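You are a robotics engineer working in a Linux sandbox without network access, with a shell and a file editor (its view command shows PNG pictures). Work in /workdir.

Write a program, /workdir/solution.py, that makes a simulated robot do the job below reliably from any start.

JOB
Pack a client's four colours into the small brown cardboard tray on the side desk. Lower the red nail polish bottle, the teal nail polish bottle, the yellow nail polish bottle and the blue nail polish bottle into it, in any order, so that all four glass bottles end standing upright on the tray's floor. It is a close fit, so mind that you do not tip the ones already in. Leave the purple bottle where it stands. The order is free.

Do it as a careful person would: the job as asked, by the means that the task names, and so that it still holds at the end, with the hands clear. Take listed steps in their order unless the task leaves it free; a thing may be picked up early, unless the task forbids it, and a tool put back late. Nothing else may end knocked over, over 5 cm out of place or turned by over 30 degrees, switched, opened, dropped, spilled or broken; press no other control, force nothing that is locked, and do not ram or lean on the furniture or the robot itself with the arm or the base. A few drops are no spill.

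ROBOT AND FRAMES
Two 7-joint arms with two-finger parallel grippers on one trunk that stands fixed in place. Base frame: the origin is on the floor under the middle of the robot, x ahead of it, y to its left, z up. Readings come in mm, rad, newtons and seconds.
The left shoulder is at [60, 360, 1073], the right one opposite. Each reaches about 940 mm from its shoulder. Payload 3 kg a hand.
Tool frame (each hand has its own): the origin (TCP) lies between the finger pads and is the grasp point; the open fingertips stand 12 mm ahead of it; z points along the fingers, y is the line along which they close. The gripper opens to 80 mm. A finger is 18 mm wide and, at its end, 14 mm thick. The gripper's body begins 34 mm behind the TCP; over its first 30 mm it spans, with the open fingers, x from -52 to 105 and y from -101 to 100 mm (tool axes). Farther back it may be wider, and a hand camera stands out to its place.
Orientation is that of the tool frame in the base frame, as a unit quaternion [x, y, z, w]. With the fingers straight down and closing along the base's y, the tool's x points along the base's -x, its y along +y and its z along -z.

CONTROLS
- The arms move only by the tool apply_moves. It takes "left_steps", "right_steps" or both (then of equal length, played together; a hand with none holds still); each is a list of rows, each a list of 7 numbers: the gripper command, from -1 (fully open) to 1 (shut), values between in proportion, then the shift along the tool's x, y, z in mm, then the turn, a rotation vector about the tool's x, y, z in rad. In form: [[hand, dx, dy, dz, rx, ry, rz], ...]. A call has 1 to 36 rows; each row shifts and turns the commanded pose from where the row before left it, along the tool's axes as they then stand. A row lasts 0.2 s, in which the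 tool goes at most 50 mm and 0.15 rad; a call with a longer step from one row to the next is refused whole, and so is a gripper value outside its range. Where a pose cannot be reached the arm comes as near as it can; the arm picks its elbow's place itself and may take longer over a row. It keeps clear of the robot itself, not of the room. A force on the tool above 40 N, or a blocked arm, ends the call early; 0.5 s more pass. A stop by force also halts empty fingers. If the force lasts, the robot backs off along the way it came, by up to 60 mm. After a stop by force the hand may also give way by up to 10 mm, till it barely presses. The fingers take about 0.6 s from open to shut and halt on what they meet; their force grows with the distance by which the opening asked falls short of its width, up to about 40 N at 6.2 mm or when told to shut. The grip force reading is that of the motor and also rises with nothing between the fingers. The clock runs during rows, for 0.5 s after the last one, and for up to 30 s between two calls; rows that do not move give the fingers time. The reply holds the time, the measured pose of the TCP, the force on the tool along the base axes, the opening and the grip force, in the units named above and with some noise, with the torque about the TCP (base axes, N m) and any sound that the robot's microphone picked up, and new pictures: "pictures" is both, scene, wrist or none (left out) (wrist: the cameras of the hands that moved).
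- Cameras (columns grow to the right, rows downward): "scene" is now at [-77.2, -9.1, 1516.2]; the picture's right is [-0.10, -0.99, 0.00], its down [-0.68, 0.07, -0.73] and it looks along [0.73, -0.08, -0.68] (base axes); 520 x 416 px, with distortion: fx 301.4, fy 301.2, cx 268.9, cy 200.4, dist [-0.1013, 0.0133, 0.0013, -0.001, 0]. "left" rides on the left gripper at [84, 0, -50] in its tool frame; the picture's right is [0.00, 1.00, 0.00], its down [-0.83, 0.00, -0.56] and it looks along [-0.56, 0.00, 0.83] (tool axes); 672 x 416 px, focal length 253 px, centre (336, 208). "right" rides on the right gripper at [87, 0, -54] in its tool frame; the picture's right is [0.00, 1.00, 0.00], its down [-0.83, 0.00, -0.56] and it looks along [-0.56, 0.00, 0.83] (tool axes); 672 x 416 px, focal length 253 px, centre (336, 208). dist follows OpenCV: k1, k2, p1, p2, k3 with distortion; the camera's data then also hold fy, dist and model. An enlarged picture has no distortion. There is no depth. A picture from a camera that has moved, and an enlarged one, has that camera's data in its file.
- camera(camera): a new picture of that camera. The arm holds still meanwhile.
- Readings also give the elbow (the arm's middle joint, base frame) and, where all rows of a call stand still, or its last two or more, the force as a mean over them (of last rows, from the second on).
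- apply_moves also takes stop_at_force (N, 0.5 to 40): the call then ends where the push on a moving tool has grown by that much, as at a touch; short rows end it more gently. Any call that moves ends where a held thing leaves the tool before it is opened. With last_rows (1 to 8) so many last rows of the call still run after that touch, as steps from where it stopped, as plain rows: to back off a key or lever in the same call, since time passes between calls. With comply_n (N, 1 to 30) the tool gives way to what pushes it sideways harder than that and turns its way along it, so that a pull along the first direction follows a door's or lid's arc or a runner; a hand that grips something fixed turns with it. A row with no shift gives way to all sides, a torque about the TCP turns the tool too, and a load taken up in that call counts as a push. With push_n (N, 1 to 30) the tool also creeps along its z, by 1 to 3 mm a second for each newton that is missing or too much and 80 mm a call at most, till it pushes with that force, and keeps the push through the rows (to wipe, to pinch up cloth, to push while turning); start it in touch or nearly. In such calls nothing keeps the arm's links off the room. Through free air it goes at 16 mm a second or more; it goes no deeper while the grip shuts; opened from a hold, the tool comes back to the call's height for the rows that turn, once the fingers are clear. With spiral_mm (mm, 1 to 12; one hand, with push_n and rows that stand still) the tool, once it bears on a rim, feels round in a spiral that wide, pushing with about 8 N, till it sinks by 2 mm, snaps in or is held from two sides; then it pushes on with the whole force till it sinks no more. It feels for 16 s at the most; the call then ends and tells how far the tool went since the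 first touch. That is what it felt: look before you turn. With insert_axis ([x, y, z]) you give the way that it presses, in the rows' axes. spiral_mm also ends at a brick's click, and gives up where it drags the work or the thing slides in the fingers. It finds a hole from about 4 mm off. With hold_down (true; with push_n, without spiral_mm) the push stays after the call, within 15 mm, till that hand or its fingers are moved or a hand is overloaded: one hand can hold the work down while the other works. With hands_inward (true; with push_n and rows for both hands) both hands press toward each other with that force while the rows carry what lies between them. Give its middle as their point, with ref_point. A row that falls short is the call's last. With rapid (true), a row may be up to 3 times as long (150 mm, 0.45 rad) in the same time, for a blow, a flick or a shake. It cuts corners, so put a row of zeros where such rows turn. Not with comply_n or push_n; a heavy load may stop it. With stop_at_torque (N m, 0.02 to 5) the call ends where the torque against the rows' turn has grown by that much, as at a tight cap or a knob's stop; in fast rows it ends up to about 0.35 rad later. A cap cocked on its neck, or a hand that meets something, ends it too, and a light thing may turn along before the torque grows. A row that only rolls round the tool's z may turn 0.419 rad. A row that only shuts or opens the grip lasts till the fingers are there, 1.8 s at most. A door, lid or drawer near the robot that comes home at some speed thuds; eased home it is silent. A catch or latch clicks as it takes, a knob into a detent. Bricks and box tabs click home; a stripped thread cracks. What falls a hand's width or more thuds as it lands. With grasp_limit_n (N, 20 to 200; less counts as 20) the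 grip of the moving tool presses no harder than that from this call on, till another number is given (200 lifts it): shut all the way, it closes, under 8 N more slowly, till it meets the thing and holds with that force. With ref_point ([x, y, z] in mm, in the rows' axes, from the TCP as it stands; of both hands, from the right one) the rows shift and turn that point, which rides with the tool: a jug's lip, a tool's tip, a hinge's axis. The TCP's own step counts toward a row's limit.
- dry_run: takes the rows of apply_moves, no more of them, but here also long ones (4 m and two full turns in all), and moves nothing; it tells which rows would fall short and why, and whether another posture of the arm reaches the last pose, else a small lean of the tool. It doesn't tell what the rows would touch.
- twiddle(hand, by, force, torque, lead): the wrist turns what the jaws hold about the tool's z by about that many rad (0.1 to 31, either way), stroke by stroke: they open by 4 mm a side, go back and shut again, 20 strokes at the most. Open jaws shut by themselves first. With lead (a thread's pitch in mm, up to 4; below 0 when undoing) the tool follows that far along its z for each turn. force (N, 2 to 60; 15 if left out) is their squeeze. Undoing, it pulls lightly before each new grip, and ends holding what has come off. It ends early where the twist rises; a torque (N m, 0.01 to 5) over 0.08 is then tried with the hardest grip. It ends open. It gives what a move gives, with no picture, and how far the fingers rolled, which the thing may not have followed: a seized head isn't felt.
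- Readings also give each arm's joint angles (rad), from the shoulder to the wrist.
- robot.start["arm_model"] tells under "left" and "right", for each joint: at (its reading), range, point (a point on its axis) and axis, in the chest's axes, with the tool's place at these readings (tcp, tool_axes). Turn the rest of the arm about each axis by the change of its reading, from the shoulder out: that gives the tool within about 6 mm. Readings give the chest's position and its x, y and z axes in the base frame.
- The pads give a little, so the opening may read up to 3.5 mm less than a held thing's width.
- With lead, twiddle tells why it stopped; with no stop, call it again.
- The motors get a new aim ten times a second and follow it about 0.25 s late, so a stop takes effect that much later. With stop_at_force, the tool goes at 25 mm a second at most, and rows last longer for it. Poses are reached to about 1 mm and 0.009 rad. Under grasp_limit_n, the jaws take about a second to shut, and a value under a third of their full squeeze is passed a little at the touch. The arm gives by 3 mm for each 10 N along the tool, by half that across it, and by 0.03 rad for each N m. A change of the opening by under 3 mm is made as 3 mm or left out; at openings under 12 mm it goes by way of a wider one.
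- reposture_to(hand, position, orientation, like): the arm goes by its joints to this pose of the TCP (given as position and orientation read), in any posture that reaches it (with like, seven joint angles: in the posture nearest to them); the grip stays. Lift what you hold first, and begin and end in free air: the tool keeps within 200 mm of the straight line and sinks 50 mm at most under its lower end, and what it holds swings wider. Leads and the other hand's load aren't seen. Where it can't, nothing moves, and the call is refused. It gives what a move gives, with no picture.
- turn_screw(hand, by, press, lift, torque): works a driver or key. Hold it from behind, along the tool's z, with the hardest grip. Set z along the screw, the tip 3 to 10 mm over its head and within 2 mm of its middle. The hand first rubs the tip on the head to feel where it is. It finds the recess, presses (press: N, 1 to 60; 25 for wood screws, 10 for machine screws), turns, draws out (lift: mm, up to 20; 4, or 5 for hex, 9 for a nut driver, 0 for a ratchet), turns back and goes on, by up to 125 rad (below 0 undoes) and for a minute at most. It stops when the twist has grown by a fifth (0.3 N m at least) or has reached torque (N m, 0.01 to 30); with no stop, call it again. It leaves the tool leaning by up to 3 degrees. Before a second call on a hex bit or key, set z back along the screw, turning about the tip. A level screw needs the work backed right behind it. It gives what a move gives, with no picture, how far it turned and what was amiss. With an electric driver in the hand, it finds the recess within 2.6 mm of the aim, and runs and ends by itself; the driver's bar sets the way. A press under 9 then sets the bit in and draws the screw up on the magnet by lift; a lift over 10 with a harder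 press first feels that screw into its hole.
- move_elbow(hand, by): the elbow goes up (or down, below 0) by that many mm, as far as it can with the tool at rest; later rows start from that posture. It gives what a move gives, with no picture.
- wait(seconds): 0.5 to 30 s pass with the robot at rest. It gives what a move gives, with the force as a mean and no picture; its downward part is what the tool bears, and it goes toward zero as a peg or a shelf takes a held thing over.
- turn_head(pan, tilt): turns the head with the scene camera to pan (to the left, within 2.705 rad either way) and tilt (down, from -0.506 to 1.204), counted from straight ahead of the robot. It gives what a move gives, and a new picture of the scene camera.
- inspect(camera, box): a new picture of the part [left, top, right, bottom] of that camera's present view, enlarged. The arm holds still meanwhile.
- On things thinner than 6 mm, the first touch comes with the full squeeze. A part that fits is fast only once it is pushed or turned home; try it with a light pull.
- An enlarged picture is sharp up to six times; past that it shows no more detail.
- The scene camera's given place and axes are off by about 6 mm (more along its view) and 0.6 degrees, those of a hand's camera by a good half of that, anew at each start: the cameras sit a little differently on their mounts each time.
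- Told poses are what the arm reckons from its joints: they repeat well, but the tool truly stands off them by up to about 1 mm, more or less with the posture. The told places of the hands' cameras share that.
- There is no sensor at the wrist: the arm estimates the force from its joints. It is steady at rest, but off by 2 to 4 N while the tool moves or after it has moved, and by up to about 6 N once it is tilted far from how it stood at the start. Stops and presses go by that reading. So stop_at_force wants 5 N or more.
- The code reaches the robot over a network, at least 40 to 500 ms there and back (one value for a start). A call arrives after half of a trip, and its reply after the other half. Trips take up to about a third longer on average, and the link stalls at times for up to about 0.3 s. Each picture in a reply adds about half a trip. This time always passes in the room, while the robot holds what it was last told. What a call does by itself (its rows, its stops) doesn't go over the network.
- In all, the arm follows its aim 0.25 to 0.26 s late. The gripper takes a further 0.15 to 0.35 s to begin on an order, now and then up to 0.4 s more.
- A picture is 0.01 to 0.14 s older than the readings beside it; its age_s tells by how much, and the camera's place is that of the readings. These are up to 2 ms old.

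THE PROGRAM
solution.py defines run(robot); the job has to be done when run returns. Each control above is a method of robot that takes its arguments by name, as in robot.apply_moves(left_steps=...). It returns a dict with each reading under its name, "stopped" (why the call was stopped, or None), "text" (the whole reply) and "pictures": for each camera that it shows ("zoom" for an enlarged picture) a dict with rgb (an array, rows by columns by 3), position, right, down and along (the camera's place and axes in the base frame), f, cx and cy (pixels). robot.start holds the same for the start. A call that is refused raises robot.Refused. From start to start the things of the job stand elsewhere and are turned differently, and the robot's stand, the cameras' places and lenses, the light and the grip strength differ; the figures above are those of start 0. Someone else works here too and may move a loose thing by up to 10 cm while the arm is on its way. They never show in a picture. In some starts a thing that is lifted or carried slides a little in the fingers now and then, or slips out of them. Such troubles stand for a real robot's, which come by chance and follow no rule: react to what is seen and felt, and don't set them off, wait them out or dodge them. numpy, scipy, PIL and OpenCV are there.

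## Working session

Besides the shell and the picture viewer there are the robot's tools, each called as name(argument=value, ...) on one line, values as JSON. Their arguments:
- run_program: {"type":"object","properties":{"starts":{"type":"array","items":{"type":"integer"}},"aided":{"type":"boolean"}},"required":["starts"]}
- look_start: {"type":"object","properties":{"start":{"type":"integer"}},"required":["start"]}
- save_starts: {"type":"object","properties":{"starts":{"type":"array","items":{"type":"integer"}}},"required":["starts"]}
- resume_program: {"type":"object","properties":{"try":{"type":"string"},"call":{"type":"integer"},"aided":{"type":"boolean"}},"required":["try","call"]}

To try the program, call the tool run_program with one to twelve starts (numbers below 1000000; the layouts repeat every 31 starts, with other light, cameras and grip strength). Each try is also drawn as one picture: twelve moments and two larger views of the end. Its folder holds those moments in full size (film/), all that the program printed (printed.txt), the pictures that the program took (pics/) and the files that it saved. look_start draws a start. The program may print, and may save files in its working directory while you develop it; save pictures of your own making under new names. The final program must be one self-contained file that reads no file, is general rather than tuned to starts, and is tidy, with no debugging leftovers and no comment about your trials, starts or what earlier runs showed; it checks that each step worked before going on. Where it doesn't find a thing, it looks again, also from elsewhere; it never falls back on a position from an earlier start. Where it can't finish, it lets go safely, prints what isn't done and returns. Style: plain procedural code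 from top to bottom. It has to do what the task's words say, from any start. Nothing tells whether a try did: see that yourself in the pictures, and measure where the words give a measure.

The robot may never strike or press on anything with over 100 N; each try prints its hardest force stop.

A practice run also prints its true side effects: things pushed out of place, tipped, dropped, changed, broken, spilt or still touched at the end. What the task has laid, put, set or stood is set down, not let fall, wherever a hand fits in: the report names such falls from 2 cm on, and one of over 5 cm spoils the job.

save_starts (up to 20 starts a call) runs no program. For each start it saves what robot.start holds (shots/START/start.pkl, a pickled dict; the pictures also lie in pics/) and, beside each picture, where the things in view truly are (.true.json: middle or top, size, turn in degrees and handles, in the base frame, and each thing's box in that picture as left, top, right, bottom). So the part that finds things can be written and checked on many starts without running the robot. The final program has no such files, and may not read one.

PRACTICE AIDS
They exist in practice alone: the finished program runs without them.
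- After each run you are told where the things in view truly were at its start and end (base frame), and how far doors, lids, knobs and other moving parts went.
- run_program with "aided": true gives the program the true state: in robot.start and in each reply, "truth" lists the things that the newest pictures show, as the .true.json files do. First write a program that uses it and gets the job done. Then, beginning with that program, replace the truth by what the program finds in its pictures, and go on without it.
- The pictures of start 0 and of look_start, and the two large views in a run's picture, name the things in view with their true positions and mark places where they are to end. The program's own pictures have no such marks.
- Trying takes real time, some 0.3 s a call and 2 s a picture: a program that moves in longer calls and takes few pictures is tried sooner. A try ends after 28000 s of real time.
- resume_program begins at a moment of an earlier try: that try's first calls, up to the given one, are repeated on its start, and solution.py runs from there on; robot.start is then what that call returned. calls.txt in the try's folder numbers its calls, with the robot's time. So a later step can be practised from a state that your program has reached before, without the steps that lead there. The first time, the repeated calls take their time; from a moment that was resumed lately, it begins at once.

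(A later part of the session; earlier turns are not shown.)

```bash
cd /workdir && sed -n 330,660p src/main.py
```

```text
        part = patch(w, view, colour, pose, 8, 1)
        (whole, shoulder, cap), polish, lid = outlines(part, colour, pose), part["polish"], part["lid"]
        gain += ((polish ** 2 + (lid * (1 - polish)) ** 2).sum() - (misfit(part, colour, pose) ** 2).sum()) * part["step"] ** 2
        sums += [[shoulder @ polish, shoulder.sum()], [cap @ lid, cap.sum()], [whole @ polish, polish.sum()]]
        shows.append(part["shows"])
    shares = sums[:, 0] / (sums[:, 1] + 1e-6)
    return dict(pose=pose, gain=gain, shows=max(shows), shares=shares, good=max(shows) > 0.6 and bool((shares > [0.45, 0.65, 0.78]).all()))


def fit_bottle(w, views, colour, pose, freedom):
    """Fit a bottle's outline to the pictures. The rows of freedom are its likely shifts and turns about the cap."""
    pivot, (p, R) = grip_point(pose), pose

    def moved(x):
        twist = x @ freedom
        Q = turned(twist[3:])
        return pivot + Q @ (p - pivot) + twist[:3], Q @ R

    x = np.zeros(len(freedom))
    for margin, blur in ((16, 3), (7, 1)):
        parts = [patch(w, view, colour, moved(x), margin, blur) for view in views]
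        x = least_squares(lambda x: np.concatenate([misfit(part, colour, moved(x)) * part["step"] / part["scale"] for part in parts] + [2 * x]),
                          x, xtol=1e-3, ftol=1e-3, max_nfev=15).x
    return judge(w, views, colour, moved(x))


def fit_resting(w, views, colour, pose):
    """Fit a bottle that can only shift and turn on what it rests on."""
    rows = [0, 1] if upright(pose) and colour not in SQUARE else [0, 1, 5]
    return fit_bottle(w, views, colour, pose, np.diag([10, 10, 0, 0, 0, 0.5])[rows])


def search_bottle(w, views, colour):
    """Look for a bottle anywhere near the tray: standing, lying or, with two pictures, leaning on something."""
    blobs = []
    for view in views:
        mask = cv2.morphologyEx(((view["maps"][colour] > 0.5) & ~hidden(w, view, colour)).astype(np.uint8), cv2.MORPH_CLOSE, np.ones((5, 5)))
        _, _, stats, middles = cv2.connectedComponentsWithStats(mask)
        for area, px in zip(stats[1:, 4], middles[1:]):
            p = at_height(view, px, DESK + 25)
            size = area * (length(p - view["eye"]) / view["f"]) ** 2
            if 60 < size < 3000 and length(p - w["tray"][0]) < 450:
                blobs.append((size, p, at_height(view, px, DESK + 16)))
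    fits, tried = [], []
    for _, high, low in sorted(blobs, key=lambda blob: -blob[0]):
        if len(tried) < 3 and all(length(high - p) > 25 for p in tried):
            tried.append(high)
            stands = [standing(w, high, yaw) for yaw in np.arange(4 if colour in SQUARE else 1) * np.pi / 4]
            lies = [lying(w, low, heading) for heading in np.arange(16) * np.pi / 8]
            for poses, count in ((stands, 1), (lies, 2)):
                poses.sort(key=lambda pose: -judge(w, views, colour, pose)["gain"])
                fits += [fit_resting(w, views, colour, pose) for pose in poses[:count]]
    fits.sort(key=lambda fit: -fit["gain"] * (1.1 if upright(fit["pose"]) else 1))
    if fits and len(views) > 1:
        free = max((fit_bottle(w, views, colour, fit["pose"], np.diag([10, 10, 10, 0.4, 0.4, 0.4])) for fit in fits[:3]), key=lambda fit: fit["gain"])
        axis = free["pose"][1][:, 2]
        if free["gain"] > 1.15 * fits[0]["gain"] and axis[2] < 0.98 and apart(free["pose"], fits[0]["pose"]) > 7:
            fits.insert(0, dict(free, pose=(free["pose"][0], bottle_axes(np.arctan2(axis[1], axis[0]), np.arccos(axis[2])))))
    return next((fit for fit in fits if fit["good"]), None)


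def observe(w, views, focus=None, skip=None):
    """Bring the known bottles up to date with one picture, or thoroughly with two. Those that clash become doubtful."""
    for colour in COLOURS:
        known = w["bottles"].get(colour)
        if colour == skip or known and colour != focus and judge(w, views, colour, known)["shows"] < 0.75:
            continue
        fit = fit_resting(w, views, colour, known) if known and len(views) == 1 else None
        if fit and fit["good"]:
            if colour == focus or apart(fit["pose"], known) > 8:
                w["bottles"][colour] = fit["pose"]
        elif not fit or fit["shows"] > 0.6:
            fit = search_bottle(w, views, colour)
            if fit:
                w["bottles"][colour] = fit["pose"]
            if fit and (len(views) > 1 or upright(fit["pose"])):
                w["doubtful"].discard(colour)
            elif colour in w["bottles"]:
                w["doubtful"].add(colour)


def see_in_hand(w, hand, colour, held):
    """The pose of a held bottle in the tool frame, as it may have slid or swung between the pads."""
    view, (p, R) = hand_view(w, hand), tool_pose(w, hand)
    foot, axes = p + R @ held[0], R @ held[1]
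    axis, across, still = axes[:, 2], R[:, 1], np.zeros(3)
    freedom = [(6 * axis, still), (1.5 * np.cross(across, axis), still), (still, 0.04 * across)] + [(still, 0.2 * axis)] * (colour in SQUARE)
    fit = max((fit_bottle(w, [view], colour, (foot - slide * axis, axes), np.array(freedom).reshape(-1, 6)) for slide in (0, 12)),
              key=lambda fit: fit["gain"])
    w["bottles"][colour] = foot, axes = fit["pose"] if fit["good"] else (foot, axes)
    return view, ((foot - p) @ R, R.T @ axes)


# ---------------------------------------------------------------- the arm's room and reach

def shoulder_of(hand):
    return np.array([60.0, 360.0 * SIDE[hand], 1073.0])


def bearing(hand, p):
    way = p - shoulder_of(hand)
    return np.arctan2(way[..., 1], way[..., 0])


def swing_of(hand, p, R):
    """How far the hand is turned from camera-outward, counted the way that its last joint can go."""
    yaw = np.arctan2(R[..., 1, 0] + R[..., 0, 1], R[..., 0, 0] - R[..., 1, 1])
    return (SIDE[hand] * (yaw - bearing(hand, p)) + np.pi / 4) % (2 * np.pi) - np.pi / 4


def wrist_of(hand, p, R):
    z = R[..., 2]
    flange = p - 207 * z
    out = flange - shoulder_of(hand)
    out = out - z * (out * z).sum(-1)[..., None]
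    return flange - 88 * out / length(out)[..., None]


def hand_boxes(gap):
    """Low and high corners of boxes round one half of the hand: pad, finger, body, camera, flange."""
    g = gap / 2
    return np.array([[[-9, g, -7], [9, g + 14, 12]], [[-10, g + 3, -12], [10, g + 19, -7]], [[-11, g + 6, -34], [11, g + 26, -12]],
                     [[-52, 0, -110], [52, 101, -34]], [[52, 0, -100], [93, 20, -34]], [[93, 0, -100], [106, 20, -48]],
                     [[-58, 0, -260], [58, 58, -110]]])


def hand_depth(R, gap):
    """How far the hand's lowest corner lies below the TCP."""
    down = -R[..., None, None, 2, :] * [1, np.nan, 1]
    down[..., 1] = abs(R[..., None, None, 2, 1])
    return (hand_boxes(gap) * down).max(-2).sum(-1).max(-1)


def hand_room(hand, p, R, gap, points):
    """The least distance from the hand and wrist to the points, for each of several poses."""
    q = np.einsum("snj,sjk->snk", points - p[:, None], R)
    q[..., 1] = abs(q[..., 1])
    room = [length(np.maximum(np.maximum(low - q, q - high), 0)) for low, high in hand_boxes(gap)]
    return np.min(room + [length(points - wrist_of(hand, p, R)[:, None]) - 65], axis=(0, 2))


def bottle_room(pose, points):
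    """The least distance from a bottle to the points."""
    q = (points - pose[0]) @ pose[1]
    return min(np.hypot(np.maximum(length(q[:, :2]) - radius, 0), np.maximum(abs(q[:, 2] - middle) - 19, 0)).min()
               for radius, middle in ((17, 19), (8.5, 55)))


def obstacles(w, without=()):
    """Points on the tray's walls and on the known bottles."""
    walls = np.vstack([np.linspace(a, b, 10, endpoint=False) for a, b in zip(CORNERS, np.roll(CORNERS, 1, 0))]) * [*(OPENING + 1), 0]
    return np.vstack([placed(walls + height * UP, w["tray"]) for height in (RIM / 2, RIM)]
                     + [placed(BOTTLE_SKIN, pose) for colour, pose in w["bottles"].items() if colour not in without])


def inside_hull(corners, points):
    """How far each point lies inside the convex hull of the corners, seen from above."""
    hull = cv2.convexHull(np.array(corners)[:, :2].astype(np.float32))
    return np.array([cv2.pointPolygonTest(hull, (float(p[0]), float(p[1])), True) for p in points])


def crowding(w, hand, stance, gap, points):
    """The cost of coming close to the points, for each usable stance."""
    ps, Rs, cost = stance
    usable, extra = np.isfinite(cost), np.zeros(cost.shape)
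    if usable.any():
        room = hand_room(hand, ps[usable], Rs[usable], gap, points)
        extra[usable] = np.where(room < 1.5, np.inf, np.maximum(12 - room, 0) ** 2 / 4)
    return extra


def stances(w, hand, pose, gap, points, tilts):
    """All tool poses on a bottle's cap, by tilt and yaw, with the cost of each (infinite where it won't do)."""
    Rs = pose[1] @ GRIPS
    rise = np.maximum(ground(w, grip_point(pose)) + 1.0 + hand_depth(Rs, gap) - grip_point(pose)[2], 0)
    ps = grip_point(pose) + rise[..., None] * UP
    swing, out = swing_of(hand, ps, Rs), turned(UP * bearing(hand, ps[0, 0]))
    lean = np.degrees(Rs[..., 2] @ out)
    stretch = np.maximum(*(length(wrist_of(hand, ps + h * UP, Rs) - shoulder_of(hand)) for h in (0, 70)))
    cost = ((lean[..., 0] - 8) ** 2 / 100 + lean[..., 1] ** 2 / 60 + 2 * abs(swing) + rise ** 2 / 2
            + (np.maximum(stretch - 670, 0) / 10) ** 2)
    usable = (tilts[:, None] & (rise < (0.1 if upright(pose) else 6.5)) & (stretch < 706) & (swing > -0.35) & (swing < 4.9)
              & (Rs[..., 2, 2] < -0.4) & (abs(Rs[..., 2, 1]) < 0.27))
    leaning = usable & (length(lean[..., :2]) > 30)
    usable[leaning] = inside_hull(w["places"] + [shoulder_of(h) for h in SIDE], (ps - 207 * Rs[..., 2])[leaning]) > -30
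    for other, p, R in w["out of reach"]:
        if other == hand:
            usable &= (length(ps - p) > 20) | ((Rs * R).sum((-1, -2)) < 2.94)
    stance = ps, Rs, np.where(usable, cost, np.inf)
    return ps, Rs, stance[2] + crowding(w, hand, stance, gap, points)


def sweep(hand, start, goal):
    """Tool poses along a straight line, the hand turning the way round that its last joint allows."""
    ends = []
    for p, R in (start, goal):
        swing = swing_of(hand, p, R)
        ends.append([*p, swing, *turn_between(tool_axes(bearing(hand, p) + SIDE[hand] * swing, 0), R)])
    way = np.subtract(ends[1], ends[0])
    count = int(max(length(way[:3]) / 12, length(way[3:]) / 0.06)) + 2
    return [(x[:3], turned(x[4:]) @ tool_axes(bearing(hand, x[:3]) + SIDE[hand] * x[3], 0)) for x in np.linspace(*ends, count)]


def raised(pose, gap=80.0):
    """A tool pose, lifted as far as needed to pass over everything on the desk."""
    return pose[0] + UP * max(TRAVEL + hand_depth(pose[1], gap) - pose[0][2], 0), pose[1]


def travel_path(hand, start, goal):
    return [raised(pose) for pose in sweep(hand, raised(start), raised(goal))]


def carry_path(w, hand, colour, held, start, goal, least):
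    """Tool poses to above the goal that keep the held bottle as low as the things on its way allow."""
    points, line = obstacles(w, [colour]), sweep(hand, start, goal)
    skin = placed(BOTTLE_SKIN, held)
    Rs = np.array([R for _, R in line])
    base = np.array([[p[0], p[1], DESK + max(-(skin @ R[2]).min(), hand_depth(R, 16))] for p, R in line])
    for height in np.arange(least, 100, 2.5):
        ps = base + (height - 4) * UP
        if (hand_room(hand, ps, Rs, 16, points).min() > 2
                and all(bottle_room((p + R @ held[0], R @ held[1]), points) > 4.9 for p, R in zip(ps, Rs))):
            break
    return list(zip(base + height * UP, Rs)), height


# ---------------------------------------------------------------- planning

def slot_pose(w, slot):
    return placed(SLOTS[slot], w["tray"]), w["tray"][1]


def packed_slots(w):
    """The slot of each wanted bottle that stands in the tray and leaves the other slots free."""
    inside = {c: w["bottles"][c][0] for c in WANTED if c in w["bottles"] and upright(w["bottles"][c]) and in_tray(w, w["bottles"][c][0])}
    if len(inside) == len(WANTED):
        return dict(zip(inside, range(4)))
    distances = {c: length(placed(SLOTS, w["tray"]) - p) for c, p in inside.items()}
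    return {c: int(d.argmin()) for c, d in distances.items() if np.sort(d)[1] > 35}


def way_blocked(a, b, others):
    """The cost of the bottles that stand on the straight way between two places."""
    line = np.linspace(a[:2], b[:2], 30)
    return sum(25.0 * (length(line - p[:2]).min() < 32) for p in others)


def plan_packing(w):
    """The first step of the best order, choice of slots, hands and grips for the bottles that stand ready."""
    bottles, packed = w["bottles"], packed_slots(w)
    ready = frozenset(c for c in WANTED if c in bottles and c not in packed and upright(bottles[c]))
    fixed = obstacles(w, ready)
    others = [placed(BOTTLE_SKIN, pose) for c, pose in bottles.items() if c not in ready and c not in packed]
    free = frozenset(k for k in range(4) if k not in packed.values() and all(bottle_room(slot_pose(w, k), o) > 2 for o in others))
    sites = {c: bottles[c] for c in ready} | {k: slot_pose(w, k) for k in free}
    tilts, table = (TILTS > -0.2) & (TILTS < 0.65), {}
    for hand, (site, pose) in itertools.product(SIDE, sites.items()):
        gap = PICK_GAP if site in ready else RELEASE_GAP
        stance = stances(w, hand, pose, gap, fixed, tilts)
        near = {s: crowding(w, hand, stance, gap, placed(BOTTLE_SKIN, sites[s]))[tilts] for s in sites if s != site}
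        table[hand, site] = [a[tilts] for a in stance] + [near]
    askew = 6 * np.sin(2 * (YAWS[:, None] - YAWS)) ** 2

    @functools.lru_cache(None)
    def best(left, empty):
        result = (300.0 * len(left), None)
        for colour, slot in itertools.product(sorted(left), sorted(empty)):
            present = (left - {colour}) | (free - empty)
            if any(length(sites[s][0] - sites[slot][0]) < 35 for s in present):
                continue
            rest = best(left - {colour}, empty - {slot})[0]
            rest += way_blocked(sites[colour][0], sites[slot][0], [sites[s][0] for s in present] + [bottles[c][0] for c in bottles if c not in ready])
            for hand in SIDE:
                (p0, R0, cost0, near0), (p1, R1, cost1, near1) = table[hand, colour], table[hand, slot]
                cost = (cost0 + sum(near0[s] for s in present))[:, :, None] + (cost1 + sum(near1[s] for s in present))[:, None]
                cost = cost + abs(swing_of(hand, p0, R0)[:, :, None] - swing_of(hand, p1, R1)[:, None]) + askew * (colour in SQUARE)
                t, i, j = np.unravel_index(cost.argmin(), cost.shape)
                total = cost[t, i, j] + rest + 2.0 * (left == ready and hand != w["hand"])
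                if total < result[0]:
                    result = (total, dict(colour=colour, hand=hand, slot=slot, goal=sites[slot], pick=(p0[t, i], R0[t, i]), place=(p1[t, j], R1[t, j])))
        return result

    return best(ready, free)[1]


def free_spots(w, points):
    """Bare places on the desk, among those where things have been seen standing."""
    grid = w["tray"][0] + np.mgrid[-270:271:30, -270:271:30, :1].reshape(3, -1).T
    return [p for p in grid[inside_hull(w["places"], grid) > 8] if length((points - p)[:, :2]).min() > 38 and not in_tray(w, p)]


def plan_righting(w, colour):
    """A step that stands a fallen bottle on the desk, or else lays it where it can be stood up from."""
    start, points = w["bottles"][colour], obstacles(w, [colour])
    spots, every = free_spots(w, points), np.ones(len(TILTS), bool)
    others = [pose[0] for c, pose in w["bottles"].items() if c != colour] + [w["tray"][0]] * (not in_tray(w, start[0]))
    detour = [length(spot - start[0]) / 15 + way_blocked(start[0], spot, others) for spot in spots]
    picks = {hand: stances(w, hand, start, PICK_GAP, points, every) for hand in SIDE}
    steps, easiest = [], {hand: np.full(len(TILTS), np.inf) for hand in SIDE}

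    def add(cost, hand, goal, place, pick_at, place_at):
        steps.append((cost, dict(colour=colour, hand=hand, slot=None, goal=goal, pick=(picks[hand][0][pick_at], picks[hand][1][pick_at]),
                                 place=(place[0][place_at], place[1][place_at]))))

    for hand, (spot, way) in itertools.product(SIDE, zip(spots, detour)):
        place = stances(w, hand, standing(w, spot, 0), RELEASE_GAP, points, abs(TILTS) < 1.15)
        easiest[hand] = np.minimum(easiest[hand], place[2].min(1))
        cost = picks[hand][2].min(1) + place[2].min(1) + way
        t = cost.argmin()
        add(cost[t], hand, standing(w, spot, 0), place, (t, picks[hand][2][t].argmin()), (t, place[2][t].argmin()))
    if not any(np.isfinite(cost) for cost, _ in steps):
        for hand, (spot, way), heading in itertools.product(SIDE, zip(spots, detour), np.arange(8) * np.pi / 4):
            goal = lying(w, spot, heading)
            if np.isfinite(picks[hand][2]).any() and bottle_room(goal, points) > 15:
                place = stances(w, hand, goal, PICK_GAP, points, every)
                cost = picks[hand][2] + place[2] + way + (place[2].min(1) + easiest[hand]).min()
                at = np.unravel_index(cost.argmin(), cost.shape)
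                add(cost[at], hand, goal, place, at, at)
    return min((item for item in steps if np.isfinite(item[0])), key=lambda item: item[0], default=(0, None))[1]


def plan(w):
    for colour in WANTED:
        step = colour in w["bottles"] and not upright(w["bottles"][colour]) and plan_righting(w, colour)
        if step:
            return step
    return plan_packing(w)


# ---------------------------------------------------------------- moving
```

```bash
cd /workdir && sed -n 660,970p src/main.py; cat src/dev.py
```

```text
def tool_pose(w, hand):
    return np.array(w["reply"][hand + "_position"]), Rotation.from_quat(w["reply"][hand + "_orientation"]).as_matrix()


def finger_gap(w, hand):
    return w["reply"][hand + "_finger_gap"]


def holding(w, hand):
    return 12.5 < finger_gap(w, hand) < 19.5


def rows_along(start, path, gap, speed):
    """Rows of at most speed mm that lead through the poses of a path; poses close together share a row."""
    def size(a, b):
        return max(length(b[0] - a[0]) / speed, length(turn_between(a[1], b[1])) / 0.13)

    rows, (p, R) = [], start
    for pose, following in zip(path, path[1:] + [None]):
        if following and size((p, R), following) <= 1:
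            continue
        count = max(1, int(np.ceil(size((p, R), pose))))
        shift, turn = (pose[0] - p) / count, turn_between(R, pose[1]) @ R / count
        rows += [[1 - gap / 40, *(shift @ R @ turned(turn * i)).tolist(), *turn.tolist()] for i in range(count)]
        p, R = pose
    return rows


def follow(w, hand, path, gap, speed=40.0, rest=1, look=False, **options):
    """Move along a path with a finger gap. True if the hand got to its end."""
    rows = rows_along(tool_pose(w, hand), path, gap, speed) + [[1 - gap / 40, 0, 0, 0, 0, 0, 0]] * rest
    for i in range(0, len(rows), 36):
        if look and i + 36 >= len(rows):
            options["pictures"] = "wrist"
        w["reply"] = w["robot"].apply_moves(**{hand + "_steps": rows[i:i + 36]}, **options)
        if w["reply"]["stopped"]:
            return False
    p, R = tool_pose(w, hand)
    return length(p - path[-1][0]) < 5 and length(turn_between(R, path[-1][1])) < 0.05


def reachable(w, hand, path):
    """Ask the robot whether the hand can follow a path from where it is."""
    rows = rows_along(tool_pose(w, hand), path, 40, 40)
    poses, (p, R) = [], tool_pose(w, hand)
    for row in rows:
        p, R = p + R @ row[1:4], R @ turned(row[4:])
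        poses.append((p, R))
    poses = [tool_pose(w, hand)] + poses[::-1][::len(poses) // 37 + 1][::-1]
    rows = [[0, *((p1 - p0) @ R0).tolist(), *(turn_between(R0, R1) @ R0).tolist()] for (p0, R0), (p1, R1) in zip(poses, poses[1:])]
    return hand + " hand would fall short" not in w["robot"].dry_run(**{hand + "_steps": rows})


def rise(w, hand, gap, look=False):
    return follow(w, hand, [raised(tool_pose(w, hand))], gap, 20, look=look)


def travel(w, hand, goal, gap, look=False):
    """Take an empty hand over the desk to a pose, with the other hand out of the way."""
    if w["hand"] not in (None, hand):
        park(w, w["hand"])
    w["hand"] = hand
    return follow(w, hand, travel_path(hand, tool_pose(w, hand), goal), gap, look=look)


def park(w, hand):
    home = (shoulder_of(hand) + [340, 0, -60], tool_axes(0, 0))
    if length(tool_pose(w, hand)[0] - home[0]) > 10:
        follow(w, hand, travel_path(hand, tool_pose(w, hand), home), 60, rest=0)
    if w["hand"] == hand:
        w["hand"] = None


def look_down(w, point, height):
    """Two pictures of a place on the desk, taken some way apart by the hand that gets there best."""
    above, options = (point * [1, 1, 0] + (DESK + height - GRIP_HEIGHT) * UP, np.eye(3)), []
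    for hand in SIDE:
        ps, Rs, cost = stances(w, hand, above, 80, obstacles(w), (TILTS > 0.2) & (TILTS < 0.65))
        at = np.unravel_index(cost.argmin(), cost.shape)
        options.append((cost[at] + 4 * (hand != w["hand"]), hand, ps[at], Rs[at]))
    cost, hand, p, R = min(options, key=lambda option: option[0])
    if not np.isfinite(cost):
        return []
    return [hand_view(w, hand) for side in (-1, 1)
            if travel(w, hand, (p + 35 * side * R[:, 1], R), 70, look=True) or hand in w["reply"].get("pictures", {})]


def study(w, point):
    """Look closely at a place. False if the tray turns out not to be where it was."""
    views = look_down(w, point, 150)
    if not all([check_tray(w, view) for view in views]):
        return False
    observe(w, views) if views else None
    return True


def survey(w):
    """Find the tray and the bottles afresh: roughly with the head camera, then with a hand camera."""
    for hand in SIDE:
        park(w, hand)
    head = camera_of(w["reply"].get("pictures", {}).get("scene") or w["robot"].start["pictures"]["scene"])
    first = w["tray"][0] if w["tray"] else at_height(head, head["centre"], DESK)
    w.update(tray=None, bottles={}, doubtful=set())
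    for aim in [first] + [np.array([x, y, DESK]) for x in (750, 450) for y in (0, -400, 400)]:
        w["tray"] = find_tray(w, scene_view(w, aim), aim, 350)
        if w["tray"]:
            break
    else:
        return False
    view = scene_view(w, w["tray"][0])
    w["tray"] = rough = find_tray(w, view, w["tray"][0], 60) or w["tray"]
    observe(w, [view])
    for height in (160, 200, 130):
        views = look_down(w, rough[0], height)
        trays = [tray for tray in (find_tray(dict(w, bottles={}), view, rough[0], 140) for view in views) if tray]
        if trays:
            break
    else:
        return False
    w["tray"] = (np.mean([p for p, _ in trays], 0), trays[0][1])
    shift = w["tray"][0] - rough[0]
    w["bottles"] = {colour: (p + shift, R) for colour, (p, R) in w["bottles"].items()}
    observe(w, views)
    if any(colour not in w["bottles"] for colour in COLOURS):
        observe(w, look_down(w, w["tray"][0], 205))
    w["places"] += [p for p, _ in w["bottles"].values()] + list(placed(CORNERS * [*OPENING, 0], w["tray"]))
    return True


# ---------------------------------------------------------------- handling a bottle

def take(w, step):
    """Check the bottle from above and from close by, then grip its cap. Returns its pose in the tool frame, or None."""
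    hand, colour, (p, R) = step["hand"], step["colour"], step["pick"]
    planned = w["bottles"][colour]
    if not travel(w, hand, (p, R), PICK_GAP, look=True):
        w["out of reach"].append((hand, p, R))
        return None
    view = hand_view(w, hand)
    w["lost"] = not check_tray(w, view)
    observe(w, [view], focus=colour)
    seen = w["bottles"][colour]
    if w["lost"] or w["doubtful"] & set(WANTED) or apart(seen, planned) > 6:
        return None
    p = p + grip_point(seen) - grip_point(planned)
    down = follow(w, hand, [(p + 45 * UP, R)], PICK_GAP, 20, rest=0) and follow(w, hand, [(p, R)], PICK_GAP, 5, look=True, stop_at_force=9)
    if down:
        fit = fit_resting(w, [hand_view(w, hand)], colour, seen)
        if fit["good"] and apart(fit["pose"], seen) < 6:
            follow(w, hand, [(p, R)], 0, rest=0)
            if holding(w, hand):
                p, R = tool_pose(w, hand)
                offset, axes = (grip_point(seen) - p) @ R * [1, 0, 1], R.T @ seen[1]
                return offset - GRIP_HEIGHT * axes[:, 2], axes
            follow(w, hand, [tool_pose(w, hand)], PICK_GAP, rest=2)
    rise(w, hand, PICK_GAP)
    w["doubtful"].add(colour)
    return None


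def resting_pose(w, step, held):
    """The tool pose at which the held bottle rests on its goal."""
    goal, R = step["goal"] if step["slot"] is None else slot_pose(w, step["slot"]), step["place"][1]
    R = turned(UP * (turn_between(step["goal"][1], goal[1]) @ UP)) @ R
    askew = np.cross(R @ held[1][:, 2], goal[1][:, 2])
    if length(askew) > 0.05:
        R = turned(askew) @ R
    return goal[0] - R @ held[0], R


def touch_down(w, hand, goal):
    """Lower a held bottle gently till it bears on something. Returns how far above the goal that was."""
    p, R = goal
    here = tool_pose(w, hand)[0]
    if follow(w, hand, [(np.append(p[:2], here[2]), R), (p + 4 * UP, R)], 0, 5, rest=0, stop_at_force=7):
        for depth in (5, 11):
            follow(w, hand, [(p - depth * UP, R)], 0, 2, rest=0, stop_at_force=7)
            here = tool_pose(w, hand)[0]
            lag = here[2] - p[2] + depth
            if w["reply"]["stopped"]:
                break
            if lag > 2.2:
                follow(w, hand, [(here + (lag - 1) * UP, R)], 0, 2, rest=0)
                break
    return tool_pose(w, hand)[0][2] - p[2]


def let_go(w, hand, look=False):
    follow(w, hand, [tool_pose(w, hand)], RELEASE_GAP, rest=2)
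    return rise(w, hand, RELEASE_GAP, look)


def deliver(w, step, held):
    """Lift the held bottle, carry it low to its goal and set it down; if that goes wrong, take it back."""
    hand, colour = step["hand"], step["colour"]
    origin = w["bottles"][colour]
    back = dict(step, slot=None, goal=origin, place=tool_pose(w, hand))
    height, lifted = 12.0, False
    for attempt in range(10):
        goal = resting_pose(w, step, held)
        path, height = carry_path(w, hand, colour, held, tool_pose(w, hand), goal, height)
        if lifted and length((goal[0] - tool_pose(w, hand)[0])[:2]) < 4:
            above = touch_down(w, hand, goal)
            if holding(w, hand) and above > 4:
                w["reply"] = {**w["reply"], **w["robot"].camera(camera=hand)}
                held = see_in_hand(w, hand, colour, held)[1]
                above = tool_pose(w, hand)[0][2] - resting_pose(w, step, held)[0][2]
            if holding(w, hand) and (above < 4 or step is back):
                p, R = tool_pose(w, hand)
                foot, axes = p + R @ held[0], R @ held[1]
                w["bottles"][colour] = (standing(w, foot, np.arctan2(axes[1, 0], axes[0, 0])) if upright(step["goal"])
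                                        else (foot, bottle_axes(np.arctan2(axes[1, 2], axes[0, 2]), np.arccos(axes[2, 2]))))
                if let_go(w, hand, look=True):
                    observe(w, [hand_view(w, hand)])
                if step["slot"] is None:
                    w["doubtful"].add(colour)
                return
            lifted = False
            path = carry_path(w, hand, colour, held, tool_pose(w, hand), goal, height)[0]
        arrived = holding(w, hand) and follow(w, hand, path if lifted else path[:1], 0, 22, look=True)
        if not holding(w, hand):
            break
        if arrived:
            view, held = see_in_hand(w, hand, colour, held)
            w["lost"] = w["lost"] or not check_tray(w, view)
        else:
            w["out of reach"].append((hand, *step["place"]))
        if not arrived or w["lost"] or attempt > 5 or -held[0] @ held[1][:, 2] > GRIP_HEIGHT + 16:
            step = back
        lifted = True
    if holding(w, hand):
        put_down(w, hand)
    else:
        print(f"The {colour} bottle slipped out of the fingers.")
        rise(w, hand, 0)
        w["reply"] = w["robot"].wait(seconds=1.5)
    w["bottles"][colour] = standing(w, tool_pose(w, hand)[0], 0)
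    w["doubtful"].add(colour)


def put_down(w, hand):
    """Set down whatever the hand holds right where it is."""
    p, R = tool_pose(w, hand)
    follow(w, hand, [(np.append(p[:2], DESK + 15), R)], 0, 4, stop_at_force=7)
    let_go(w, hand)


def carry_out(w, step):
    """Do one step, provided that the arm can go all of its way."""
    hand, pick, place = step["hand"], step["pick"], step["place"]
    if w["hand"] not in (None, hand):
        park(w, w["hand"])
    there = travel_path(hand, tool_pose(w, hand), pick) + [pick]
    onward = sweep(hand, (pick[0] + 45 * UP, pick[1]), (place[0] + 45 * UP, place[1])) + [place, raised(place)]
    if not reachable(w, hand, there + onward):
        w["out of reach"].append((hand, *(place if reachable(w, hand, there) else pick)))
        return
    held = take(w, step)
    if held:
        deliver(w, step, held)


def pack(w):
    """Work till all four bottles are seen standing in the tray, or nothing more can be done."""
    surveys, checked = 0, False
    for _ in range(60):
        doubtful = [colour for colour in WANTED if colour in w["doubtful"]]
        if w["lost"]:
            if surveys == 5:
                return
            surveys += 1
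            w["lost"] = not survey(w)
        elif doubtful:
            w["lost"] = not study(w, w["bottles"][doubtful[0]][0]) or doubtful[0] in w["doubtful"]
        elif step := plan(w):
            carry_out(w, step)
            checked = False
        elif not checked:
            w["lost"], checked = not study(w, w["tray"][0]), True
        elif any(colour not in w["bottles"] for colour in WANTED):
            w["lost"] = True
        else:
            return


def run(robot):
    w = {"robot": robot, "reply": robot.start, "hand": None, "mounts": {}, "tray": None, "bottles": {},
         "doubtful": set(), "lost": True, "places": [], "out of reach": []}
    for hand in SIDE:
        hand_view(w, hand)
    try:
        pack(w)
    except robot.Refused as refusal:
        print("A move was refused:", refusal)
    for hand in SIDE:
        if holding(w, hand):
            put_down(w, hand)
        park(w, hand)
    done = [c for c, pose in w["bottles"].items() if upright(pose) and in_tray(w, pose[0]) and c not in w["doubtful"]]
    missing = [colour for colour in WANTED if colour not in done]
    print("Not seen standing in the tray: " + ", ".join(missing) if missing else "All four bottles stand in the tray.")


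# ================================================================ development wrapper
import pickle as _pickle, time as _time
_LOG = []; _T = {}
def _say(*a):
    print(*a, file=open("dbg.txt", "a"))
def _fmt(pose):
    a = pose[1][:, 2]
    return f"{np.round(pose[0] + 19 * a, 1)} tilt {np.degrees(np.arccos(min(a[2], 1))):.0f} head {np.degrees(np.arctan2(a[1], a[0]) if a[2] < .99 else np.arctan2(pose[1][1, 0], pose[1][0, 0])):.0f}"
def _true(pose):
    ts = [t for t in _T.get("truth", []) if t["name"] == "nail polish bottle"]
    if not ts: return ""
    c = pose[0] + 19 * pose[1][:, 2]; t = min(ts, key=lambda t: length(c - t["centre"]))
    return f"| err {np.round(c - t['centre'], 1)} tilt {t['tilt']} yaw {t['yaw']}"
class _Proxy:
    def __init__(s, r): s.r = r; s.start = r.start; s.Refused = r.Refused; s.n = 0
    def __getattr__(s, k):
        def call(**a):
            r = getattr(s.r, k)(**a); s.n += 1
            if r.get("pictures"): _T["truth"] = r.get("truth", []); _LOG.append((s.n, k, r))
            if k == "apply_moves":
                h = "left" if "left_steps" in a else "right"
                _say(f"  #{s.n} t={r['time_s']} {h} rows {len(a[h + '_steps'])} p {r[h + '_position']} gap {r[h + '_finger_gap']} F {r[h + '_wrist_force']}", (r["stopped"] or "")[:110], "PIC" * bool(r.get("pictures")), *[v for kk, v in r.items() if "sound" in kk or "heard" in kk or "short" in kk])
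            elif k == "dry_run": _say(f"  #{s.n} dry", r["text"][:130])
            else: _say(f"  #{s.n}", k)
            return r
        return call
def _wrap(name, after):
    f = globals()[name]
    def g(*a, **k):
        t = _time.process_time(); before = dict(a[0]["bottles"]); r = f(*a, **k); after(r, before, _time.process_time() - t, *a, **k); return r
    globals()[name] = g
def _obs(r, before, dt, w, views, focus=None, skip=None):
    _say(f"observe {len(views)} focus {focus} doubtful {w['doubtful'] or ''} {dt:.1f}s")
    for c, b in w["bottles"].items():
        if before.get(c) is not b: _say("     ", c, _fmt(b), _true(b))
_wrap("observe", _obs)
_wrap("see_in_hand", lambda r, b, dt, w, hand, c, held: _say("in hand", c, _fmt(w["bottles"][c]), _true(w["bottles"][c]), "grip at %.1f" % (-r[1][0] @ r[1][1][:, 2])))
_wrap("plan", lambda s, b, dt, w: _say("PLAN", s and (s["colour"], s["hand"], s["slot"], _fmt(s["goal"]), [(round(np.degrees(swing_of(s["hand"], *s[k]))), round(np.degrees(np.arccos(min(1, -s[k][1][2, 2]))))) for k in ("pick", "place")]), f"{dt:.1f}s"))
_wrap("check_tray", lambda r, b, dt, w, v: _say("tray", r, np.round(w["tray"][0], 1), round(np.degrees(np.arctan2(w["tray"][1][1, 0], w["tray"][1][0, 0])), 1)))
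_wrap("survey", lambda r, b, dt, w: _say("SURVEY", r, w["tray"] and np.round(w["tray"][0], 1), list(w["bottles"])))
_wrap("touch_down", lambda r, b, dt, w, hand, goal: _say("touch %.1f" % r))
_wrap("carry_path", lambda r, b, dt, *a: _say("   height", r[1]))
#HOOK
_run = run
def run(robot):
    try:
        _run(_Proxy(robot))
    finally:
        _pickle.dump(_LOG, open("log.pkl", "wb"))
```

```bash
cd /workdir && cat data.py views.py | head -120; ls runs; ls runs/009_start4; cat runs/009_start4/dbg.txt
```

```text
import pickle,glob,numpy as np,json,os
from scipy.optimize import linear_sum_assignment
from scipy.spatial.transform import Rotation as Rot
OFF=dict(red=(0,170),teal=(-106,106),yellow=(-170,0),blue=(-99,-113),purple=(64,-163))
def tray0(s):
    for c in ('scene','right','left'):
        for t in json.load(open(f'shots/{s%31}/pics/000_{c}.true.json'))['things']:
            if t['name']=='trinket tray' and 'top' in t: return np.array(t['top'])-[0,0,3]
def load(run):
    s=int(run.split('start')[1]); T=tray0(s); out=[]
    th={c:dict(c=T+[*d,19],yaw=-45,tilt=0,k=T+[*d,56]) for c,d in OFF.items()}
    for cam,r in pickle.load(open(run+'/log.pkl','rb')):
        seen=[t for t in r['truth'] if t['name']=='nail polish bottle']; caps=[t for t in r['truth'] if t['name']=='nail polish bottle cap']
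        names=list(th); now={}
        if seen:
            C=np.array([[np.sqrt(np.linalg.norm(np.array(t['centre'])-th[c]['c']))+1000*((min(t['size'])<26)!=(c in('teal','yellow'))) for c in names] for t in seen])
            for i,j in zip(*linear_sum_assignment(C)):
                t=seen[i]; b=dict(c=np.array(t['centre']),yaw=t['yaw'],tilt=t['tilt']); b['k']=b['c']+[0,0,37]
                if t['tilt']>2 and caps:
                    k=min(caps,key=lambda k:abs(np.linalg.norm(k['centre']-b['c'])-37)); b['k']=np.array(k['centre'])
                th[names[j]]=b; now[names[j]]=b
        for name,p in r['pictures'].items():
            out.append(dict(run=run,start=s,cam=name,reply=r,pic=p,truth={c:dict(b) for c,b in th.items()},seen=set(now),tray=T))
    return out
def everything():
    return [v for run in sorted(glob.glob('runs/006_*'))+['runs/005_start0','runs/005_start3'] for v in load(run)]
if __name__=='__main__':
    D=everything(); print(len(D)); 
    from collections import Counter; print(Counter(v['cam'] for v in D)); print(D[0]['pic'].keys(), D[0]['reply'].keys())
from data import *
from vis import *
def base_view(p): return dict(eye=np.array(p['position']),axes=np.array([p['right'],p['down'],p['along']]),f=p['f'],centre=np.array([p['cx'],p['cy']])-.5)
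def toolpose(r,h): return np.array(r[h+'_position']),Rot.from_quat(r[h+'_orientation']).as_matrix()
def tool_view(r,h):
    return dict(eye=np.array([86.6,0,-53.4]),axes=np.array([[0,1,0],[-.8269,0,-.5624],[-.5624,0,.8269]]),f=253.3,centre=np.array([335.5,207.5]))
def calib(r,h):
    g=cv2.GaussianBlur(r['pictures'][h]['rgb'].astype(np.float32).mean(2),(0,0),.7)
    return mount_error(tool_view(r,h),g,r[h+'_finger_gap'])
def make(r,h,x):
    p,R=toolpose(r,h); v=remounted(tool_view(r,h),x); v=dict(v,eye=p+R@v['eye'],axes=v['axes']@R.T); rgb=r['pictures'][h]['rgb']
    v['maps']=colour_maps(rgb); v['rgb']=rgb; m=np.zeros(rgb.shape[:2],np.uint8)
    for hull in finger_hulls(r[h+'_finger_gap']): paint(m,v,p+hull@R.T,1)
    v['hidden']=m>0; v['tool']=(p,R); v['gap']=r[h+'_finger_gap']; return v
def true_pose(b):
    a=(b['k']-b['c'])/np.linalg.norm(b['k']-b['c']); R=turned(UP*np.radians(b['yaw']))
    if b['tilt']>2: ax=np.cross(UP,a); R=turned(ax/(np.linalg.norm(ax)+1e-9)*np.arccos(a[2]))@R
    return b['c']-19*a,R
if __name__=='__main__':
    D=[v for v in everything() if v['cam'] in('left','right')]; X={}
    for v in D:
        k=(v['start'],v['cam'])
        if k not in X:
            X[k]=[(80,*calib(pickle.load(open(f"shots/{v['start']}/start.pkl",'rb')),v['cam']))]
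        g=v['reply'][v['cam']+'_finger_gap']
        if g>24: X[k].append((g,*calib(v['reply'],v['cam'])))
    for k,L in X.items():
        good=np.array([x for g,x,q in L if q>.7]); print(k,np.round([q for g,x,q in L],1)); 
        print('   ',np.round(L[0][1]*[1,1,1,1e3,1e3,1e3],1),np.round(np.median(good,0)*[1,1,1,1e3,1e3,1e3],1),np.round(good.std(0)*[1,1,1,1e3,1e3,1e3],1))
    pickle.dump({k:np.median([x for g,x,q in L if q>.7],0) for k,L in X.items()},open('v/mounts.pkl','wb'))
003_start2
004_start2
005_start0
005_start2
005_start3
005_start8
006_start1
006_start2
006_start27
006_start4
006_start5
006_start6
006_start7
006_start8
007_start1
008_start0
009_start4
calls.txt
dbg.txt
film
film.png
log.pkl
pics
printed.txt
solution.py
  #1 t=7.3 left rows 30 p [400.4, 360.1, 1012.3] gap 60.0 F [-0.7, -1.3, 1.2]  
  #2 t=13.3 right rows 27 p [399.3, -359.9, 1012.8] gap 60.0 F [1.5, -2.0, 0.8]  
  #3 turn_head
  #4 inspect
  #5 turn_head
  #6 inspect
observe 1 focus None doubtful  1.0s
      red [663.8  69.8 789. ] tilt 0 head 0 | err [5.8 5.8 0. ] tilt 0 yaw -45.0
      teal [556.8   5.6 789. ] tilt 0 head 132 | err [4.8 5.6 0. ] tilt 0 yaw -45.0
      yellow [ 491.8 -101.7  789. ] tilt 0 head 52 | err [3.8 4.3 0. ] tilt 0 yaw -45.0
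      blue [ 563.9 -216.5  789. ] tilt 0 head 0 | err [4.9 2.5 0. ] tilt 0 yaw -45.0
      purple [ 728.6 -266.8  789. ] tilt 0 head 0 | err [7.6 2.2 0. ] tilt 0 yaw -45.0
  #7 t=22.1 left rows 16 p [684.6, -75.9, 929.3] gap 69.9 F [-1.7, 0.0, 0.0]  PIC
  #8 t=23.9 left rows 3 p [641.7, -127.7, 930.0] gap 69.9 F [-0.8, -0.5, -0.5]  PIC
observe 2 focus None doubtful  2.3s
      teal [552.6  -1.5 789. ] tilt 0 head 136 | err [ 0.6 -1.5  0. ] tilt 0 yaw -45.0
      blue [ 560.3 -219.6  789. ] tilt 0 head 0 | err [ 1.3 -0.6  0. ] tilt 0 yaw -45.0
SURVEY True [ 658.1 -106.4  770. ] ['red', 'teal', 'yellow', 'blue', 'purple']
PLAN ('teal', 'left', 1, '[ 662.  -139.3  792. ] tilt 0 head -45', [(3, 7), (5, 7)]) 0.7s
  #9 dry every row is in reach
  #10 t=29.8 left rows 6 p [553.4, -1.2, 901.3] gap 34.0 F [-1.2, -0.3, -1.6]  PIC
tray True [ 658.1 -106.4  770. ] -45.0
observe 1 focus teal doubtful  0.2s
      teal [ 5.514e+02 -1.000e-01  7.890e+02] tilt 0 head 134 | err [-0.6 -0.1  0. ] tilt 0 yaw -45.0
  #11 t=31.5 left rows 2 p [551.9, -0.3, 873.5] gap 34.0 F [-0.3, 1.1, -1.3]  
  #12 t=34.3 left rows 11 p [551.0, -0.1, 827.0] gap 34.0 F [-0.2, 0.7, -1.7]  PIC
  #13 t=36.0 left rows 1 p [551.0, 0.1, 828.4] gap 16.0 F [-0.4, 1.0, -1.4]  
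   height 47.0
  #14 t=37.5 left rows 4 p [551.2, -0.1, 875.0] gap 16.0 F [-0.9, 0.9, -0.3]  PIC
in hand teal [552.7  -1.2 836.2] tilt 1 head 133 | err [ 0.7 -1.2  0.2] tilt 0 yaw -45.0 grip at 57.8
tray True [ 658.1 -106.4  770. ] -45.0
   height 47.0
  #15 t=40.1 left rows 9 p [661.0, -137.8, 875.1] gap 16.0 F [-2.1, 1.1, -1.7]  PIC
in hand teal [ 663.2 -139.1  836.7] tilt 1 head 132 | err [ 2.2 -2.1  0.7] tilt 1 yaw -46.0 grip at 57.5
tray True [ 658.  -106.6  770. ] -45.0
   height 47.0
  #16 t=42.9 left rows 10 p [658.9, -137.3, 833.9] gap 16.0 F [-0.7, 2.1, 0.1]  
  #17 t=44.7 left rows 5 p [658.9, -138.2, 831.1] gap 16.0 F [-0.3, 1.1, 1.1] stopped in row 5 (left hand): the force on the tool changed by as much as was asked; the commanded pose now li 
touch 0.7
  #18 t=46.3 left rows 3 p [658.9, -138.2, 831.0] gap 25.8 F [-0.4, 1.1, 0.0]  
  #19 t=47.9 left rows 5 p [659.5, -137.4, 901.1] gap 25.8 F [-1.3, -0.5, -1.3]  PIC
observe 1 focus None doubtful  0.2s
PLAN ('red', 'right', 0, '[ 690.8 -110.5  792. ] tilt 0 head -45', [(-5, 7), (-3, 7)]) 0.4s
  #20 t=53.5 left rows 16 p [401.6, 360.0, 1013.1] gap 59.9 F [-1.2, 0.5, -1.3]  
  #21 dry every row is in reach
  #22 t=57.3 right rows 16 p [656.6, 65.3, 900.3] gap 34.0 F [1.2, 0.0, 0.5]  PIC
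tray True [ 658.  -106.6  770. ] -45.0
observe 1 focus red doubtful  0.2s
      red [658.   64.1 789. ] tilt 0 head 0 | err [-0.   0.1  0. ] tilt 0 yaw -45.0
  #23 t=59.0 right rows 2 p [658.6, 64.8, 873.8] gap 34.0 F [2.9, -0.1, 0.2]  
  #24 t=61.8 right rows 11 p [658.1, 63.7, 828.3] gap 34.0 F [1.8, -1.3, -0.2]  PIC
  #25 t=63.5 right rows 1 p [658.2, 63.9, 827.3] gap 16.1 F [0.7, -1.6, -0.3]  
   height 47.0
  #26 t=64.9 right rows 4 p [657.3, 63.6, 874.6] gap 16.1 F [1.1, 0.1, -1.0]  PIC
in hand red [657.6  63.9 836.5] tilt 0 head -0 | err [ 0.6 -0.1 -0.5] tilt 0 yaw -45.0 grip at 57.1
tray True [ 658.  -105.5  770. ] -45.0
   height 47.0
  #27 t=69.2 right rows 17 p [689.2, -109.8, 874.1] gap 16.1 F [1.8, -2.5, -0.4]  PIC
in hand red [ 690.1 -109.5  835.4] tilt 2 head -15 | err [ 1.1  0.5 -0.6] tilt 1 yaw -60.0 grip at 57.7
tray True [ 658.5 -105.7  770. ] -45.0
   height 47.0
  #28 t=71.8 right rows 9 p [691.1, -109.7, 834.4] gap 16.1 F [2.2, -0.8, 1.2]  
  #29 t=73.4 right rows 5 p [690.8, -109.9, 829.9] gap 16.1 F [-0.3, -0.6, 6.3]  
  #30 t=74.4 right rows 2 p [690.1, -109.8, 830.1] gap 16.1 F [2.2, 0.3, 1.9]  
touch -0.6
  #31 t=76.0 right rows 3 p [689.8, -109.7, 828.9] gap 26.2 F [0.7, -0.8, 0.7]  
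  #32 t=77.5 right rows 5 p [690.4, -110.1, 901.3] gap 26.2 F [1.8, -1.2, 0.8]  PIC
observe 1 focus None doubtful  0.2s
PLAN ('blue', 'right', 2, '[654.6 -72.8 792. ] tilt 0 head -45', [(6, 7), (21, 7)]) 0.3s
  #33 dry every row is in reach
  #34 t=80.3 right rows 6 p [559.9, -220.5, 900.9] gap 34.2 F [1.2, -2.0, 0.4]  PIC
tray True [ 658.5 -105.7  770. ] -45.0
observe 1 focus blue doubtful  0.1s
      blue [ 559.3 -218.8  789. ] tilt 0 head 0 | err [0.3 0.2 0. ] tilt 0 yaw -45.0
  #35 t=81.9 right rows 2 p [559.4, -219.4, 873.3] gap 34.2 F [1.7, -0.4, 0.2]  
  #36 t=84.7 right rows 11 p [559.8, -218.3, 827.4] gap 34.2 F [4.3, -1.0, 0.4]  PIC
  #37 t=86.4 right rows 1 p [559.3, -218.6, 828.5] gap 16.1 F [1.7, -0.8, -0.6]  
   height 47.0
  #38 t=87.8 right rows 4 p [559.3, -218.3, 875.0] gap 16.1 F [1.5, -1.7, -0.7]  PIC
in hand blue [ 565.  -217.3  847.6] tilt 3 head -0 | err [ 7.   1.7 11.6] tilt 1 yaw -45.0 grip at 46.6
tray True [ 658.5 -105.7  770. ] -45.0
   height 47.0
  #39 t=92.0 right rows 16 p [649.2, -73.3, 864.4] gap 16.1 F [2.9, -0.7, 0.8]  PIC
in hand blue [648.7 -73.2 825.7] tilt 4 head -4 | err [2.7 0.8 0.7] tilt 2 yaw -49.0 grip at 57.7
tray True [ 663.  -101.8  770. ] -49.0
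   height 47.0
  #40 t=93.2 right rows 2 p [660.5, -68.6, 874.9] gap 16.1 F [0.6, -0.4, 0.7]  PIC
in hand blue [659.6 -68.7 835.8] tilt 2 head -9 | err [ 0.6  0.3 -0.2] tilt 1 yaw -54.0 grip at 58.1
tray True [ 663.4 -100.7  770. ] -49.0
   height 47.0
  #41 t=95.8 right rows 9 p [664.2, -67.3, 835.3] gap 16.1 F [0.4, 0.3, 0.1]  
  #42 t=97.7 right rows 5 p [663.4, -67.2, 831.4] gap 16.1 F [1.3, -1.8, 0.2] stopped in row 5 (right hand): the force on the tool changed by as much as was asked; the commanded pose now l 
touch 0.3
  #43 t=99.3 right rows 3 p [663.4, -67.2, 831.3] gap 26.2 F [1.1, -1.6, -0.3]  
  #44 t=100.8 right rows 5 p [663.7, -67.8, 900.4] gap 26.2 F [0.1, -0.8, 0.6]  PIC
observe 1 focus None doubtful {'teal'} 0.5s
      yellow [ 497.2 -103.3  789. ] tilt 0 head 63 | err [9.2 2.7 0. ] tilt 0 yaw -45.0
  #45 t=103.3 right rows 5 p [649.6, -106.5, 920.7] gap 70.5 F [1.2, -1.9, -0.7]  PIC
  #46 t=105.1 right rows 3 p [673.2, -172.9, 920.0] gap 70.5 F [1.6, -2.0, -0.6]  PIC
tray True [663.3 -99.8 770. ] -49.0
tray True [ 663.8 -100.1  770. ] -49.5
observe 2 focus None doubtful  5.0s
      red [ 698.  -100.6  787. ] tilt 90 head -106 | err [ 3.   5.4 -5. ] tilt 0 yaw -63.0
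      teal [ 662.7 -131.8  792. ] tilt 0 head 129 | err [-0.3  0.2  0. ] tilt 0 yaw -50.0
      yellow [ 492.7 -104.4  789. ] tilt 0 head 40 | err [4.7 1.6 0. ] tilt 0 yaw -45.0
      blue [661.9 -66.8 792. ] tilt 0 head 0 | err [-1.1  1.2  0. ] tilt 0 yaw -53.0
      purple [ 721.  -267.9  789. ] tilt 0 head 0 | err [0.  1.1 0. ] tilt 0 yaw -45.0
PLAN ('yellow', 'right', 3, '[631.4 -93.6 792. ] tilt 0 head -50', [(30, 7), (24, 7)]) 2.1s
  #47 dry every row is in reach
  #48 t=114.9 right rows 7 p [492.5, -104.1, 900.4] gap 34.4 F [2.3, -0.4, 0.4]  PIC
tray True [ 663.8 -100.1  770. ] -49.5
observe 1 focus yellow doubtful  0.1s
      yellow [ 489.3 -105.9  789. ] tilt 0 head 39 | err [1.3 0.1 0. ] tilt 0 yaw -45.0
  #49 t=116.4 right rows 2 p [489.7, -106.7, 872.7] gap 34.4 F [1.9, -2.3, 2.4]  
  #50 t=119.0 right rows 10 p [489.8, -105.0, 827.8] gap 34.4 F [0.2, 0.2, 0.3]  PIC
  #51 t=120.8 right rows 1 p [489.6, -105.6, 829.4] gap 16.0 F [1.6, 2.1, 2.8]  
   height 47.0
  #52 t=122.2 right rows 4 p [489.5, -105.8, 876.1] gap 16.0 F [0.5, 0.1, -0.2]  PIC
in hand yellow [ 489.6 -105.8  835.8] tilt 0 head 41 | err [ 1.6  0.2 -0.2] tilt 0 yaw -45.0 grip at 59.3
tray True [ 663.8 -100.1  770. ] -49.5
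   height 47.0
  #53 t=124.7 right rows 8 p [631.1, -93.8, 876.3] gap 16.0 F [1.0, -2.4, 0.0]  PIC
in hand yellow [631.4 -93.8 836.2] tilt 0 head 40 | err [2.4 0.2 0.2] tilt 0 yaw -45.0 grip at 59.1
tray True [ 664.3 -100.6  770. ] -48.5
   height 47.0
  #54 t=127.4 right rows 10 p [632.2, -94.8, 837.0] gap 16.0 F [2.8, -1.2, 0.2]  
  #55 t=129.2 right rows 5 p [632.1, -94.2, 832.5] gap 16.0 F [2.7, -0.5, 0.0] stopped in row 5 (right hand): the force on the tool changed by as much as was asked; the commanded pose now l 
touch 0.4
  #56 t=130.8 right rows 3 p [632.1, -95.2, 832.3] gap 25.8 F [1.8, 0.0, -0.8]  
  #57 t=132.4 right rows 5 p [631.2, -95.1, 900.9] gap 25.8 F [1.7, 0.7, 0.6]  PIC
observe 1 focus None doubtful {'red'} 0.5s
  #58 t=134.9 right rows 5 p [691.6, -49.0, 920.1] gap 70.3 F [2.8, -1.6, -0.5]  PIC
  #59 t=136.7 right rows 3 p [714.8, -115.5, 919.6] gap 70.3 F [1.1, -0.8, -0.7]  PIC
tray True [ 664.3 -100.6  770. ] -48.5
tray True [ 664.3 -100.6  770. ] -48.5
observe 2 focus None doubtful  4.5s
      red [ 694.3 -106.1  792. ] tilt 0 head 0 | err [-0.7 -0.1  0. ] tilt 0 yaw -63.0
      teal [ 663.3 -131.1  792. ] tilt 0 head 124 | err [0.3 0.9 0. ] tilt 0 yaw -50.0
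      yellow [630.7 -93.5 792. ] tilt 0 head 124 | err [0.7 1.5 0. ] tilt 0 yaw -44.0
      blue [661.9 -66.9 792. ] tilt 0 head 0 | err [-1.1  1.1  0. ] tilt 0 yaw -53.0
      purple [ 720.9 -267.   789. ] tilt 0 head 0 | err [-0.1  2.   0. ] tilt 0 yaw -45.0
PLAN None 0.0s
  #60 t=143.2 right rows 4 p [652.6, -67.3, 919.8] gap 70.3 F [2.3, -1.0, -2.6]  PIC
  #61 t=145.0 right rows 3 p [675.4, -133.6, 920.1] gap 70.3 F [3.1, -0.7, -0.6]  PIC
tray True [664.2 -99.7 770. ] -49.5
tray True [ 664.2 -100.1  770. ] -48.5
observe 2 focus None doubtful  4.0s
      red [ 694.  -109.4  792. ] tilt 0 head 0 | err [-1.  -3.4  0. ] tilt 0 yaw -63.0
      teal [ 663.2 -131.9  792. ] tilt 0 head 128 | err [0.2 0.1 0. ] tilt 0 yaw -50.0
      yellow [629.9 -94.6 792. ] tilt 0 head 138 | err [-0.1  0.4  0. ] tilt 0 yaw -44.0
      blue [657.2 -65.2 787. ] tilt 90 head -26 | err [-5.8  2.8 -5. ] tilt 0 yaw -53.0
      purple [ 720.9 -267.5  789. ] tilt 0 head 0 | err [-0.1  1.5  0. ] tilt 0 yaw -45.0
PLAN None 1.8s
  #62 t=154.1 right rows 11 p [400.5, -360.7, 1012.7] gap 60.2 F [1.8, 0.6, -0.3]  
```

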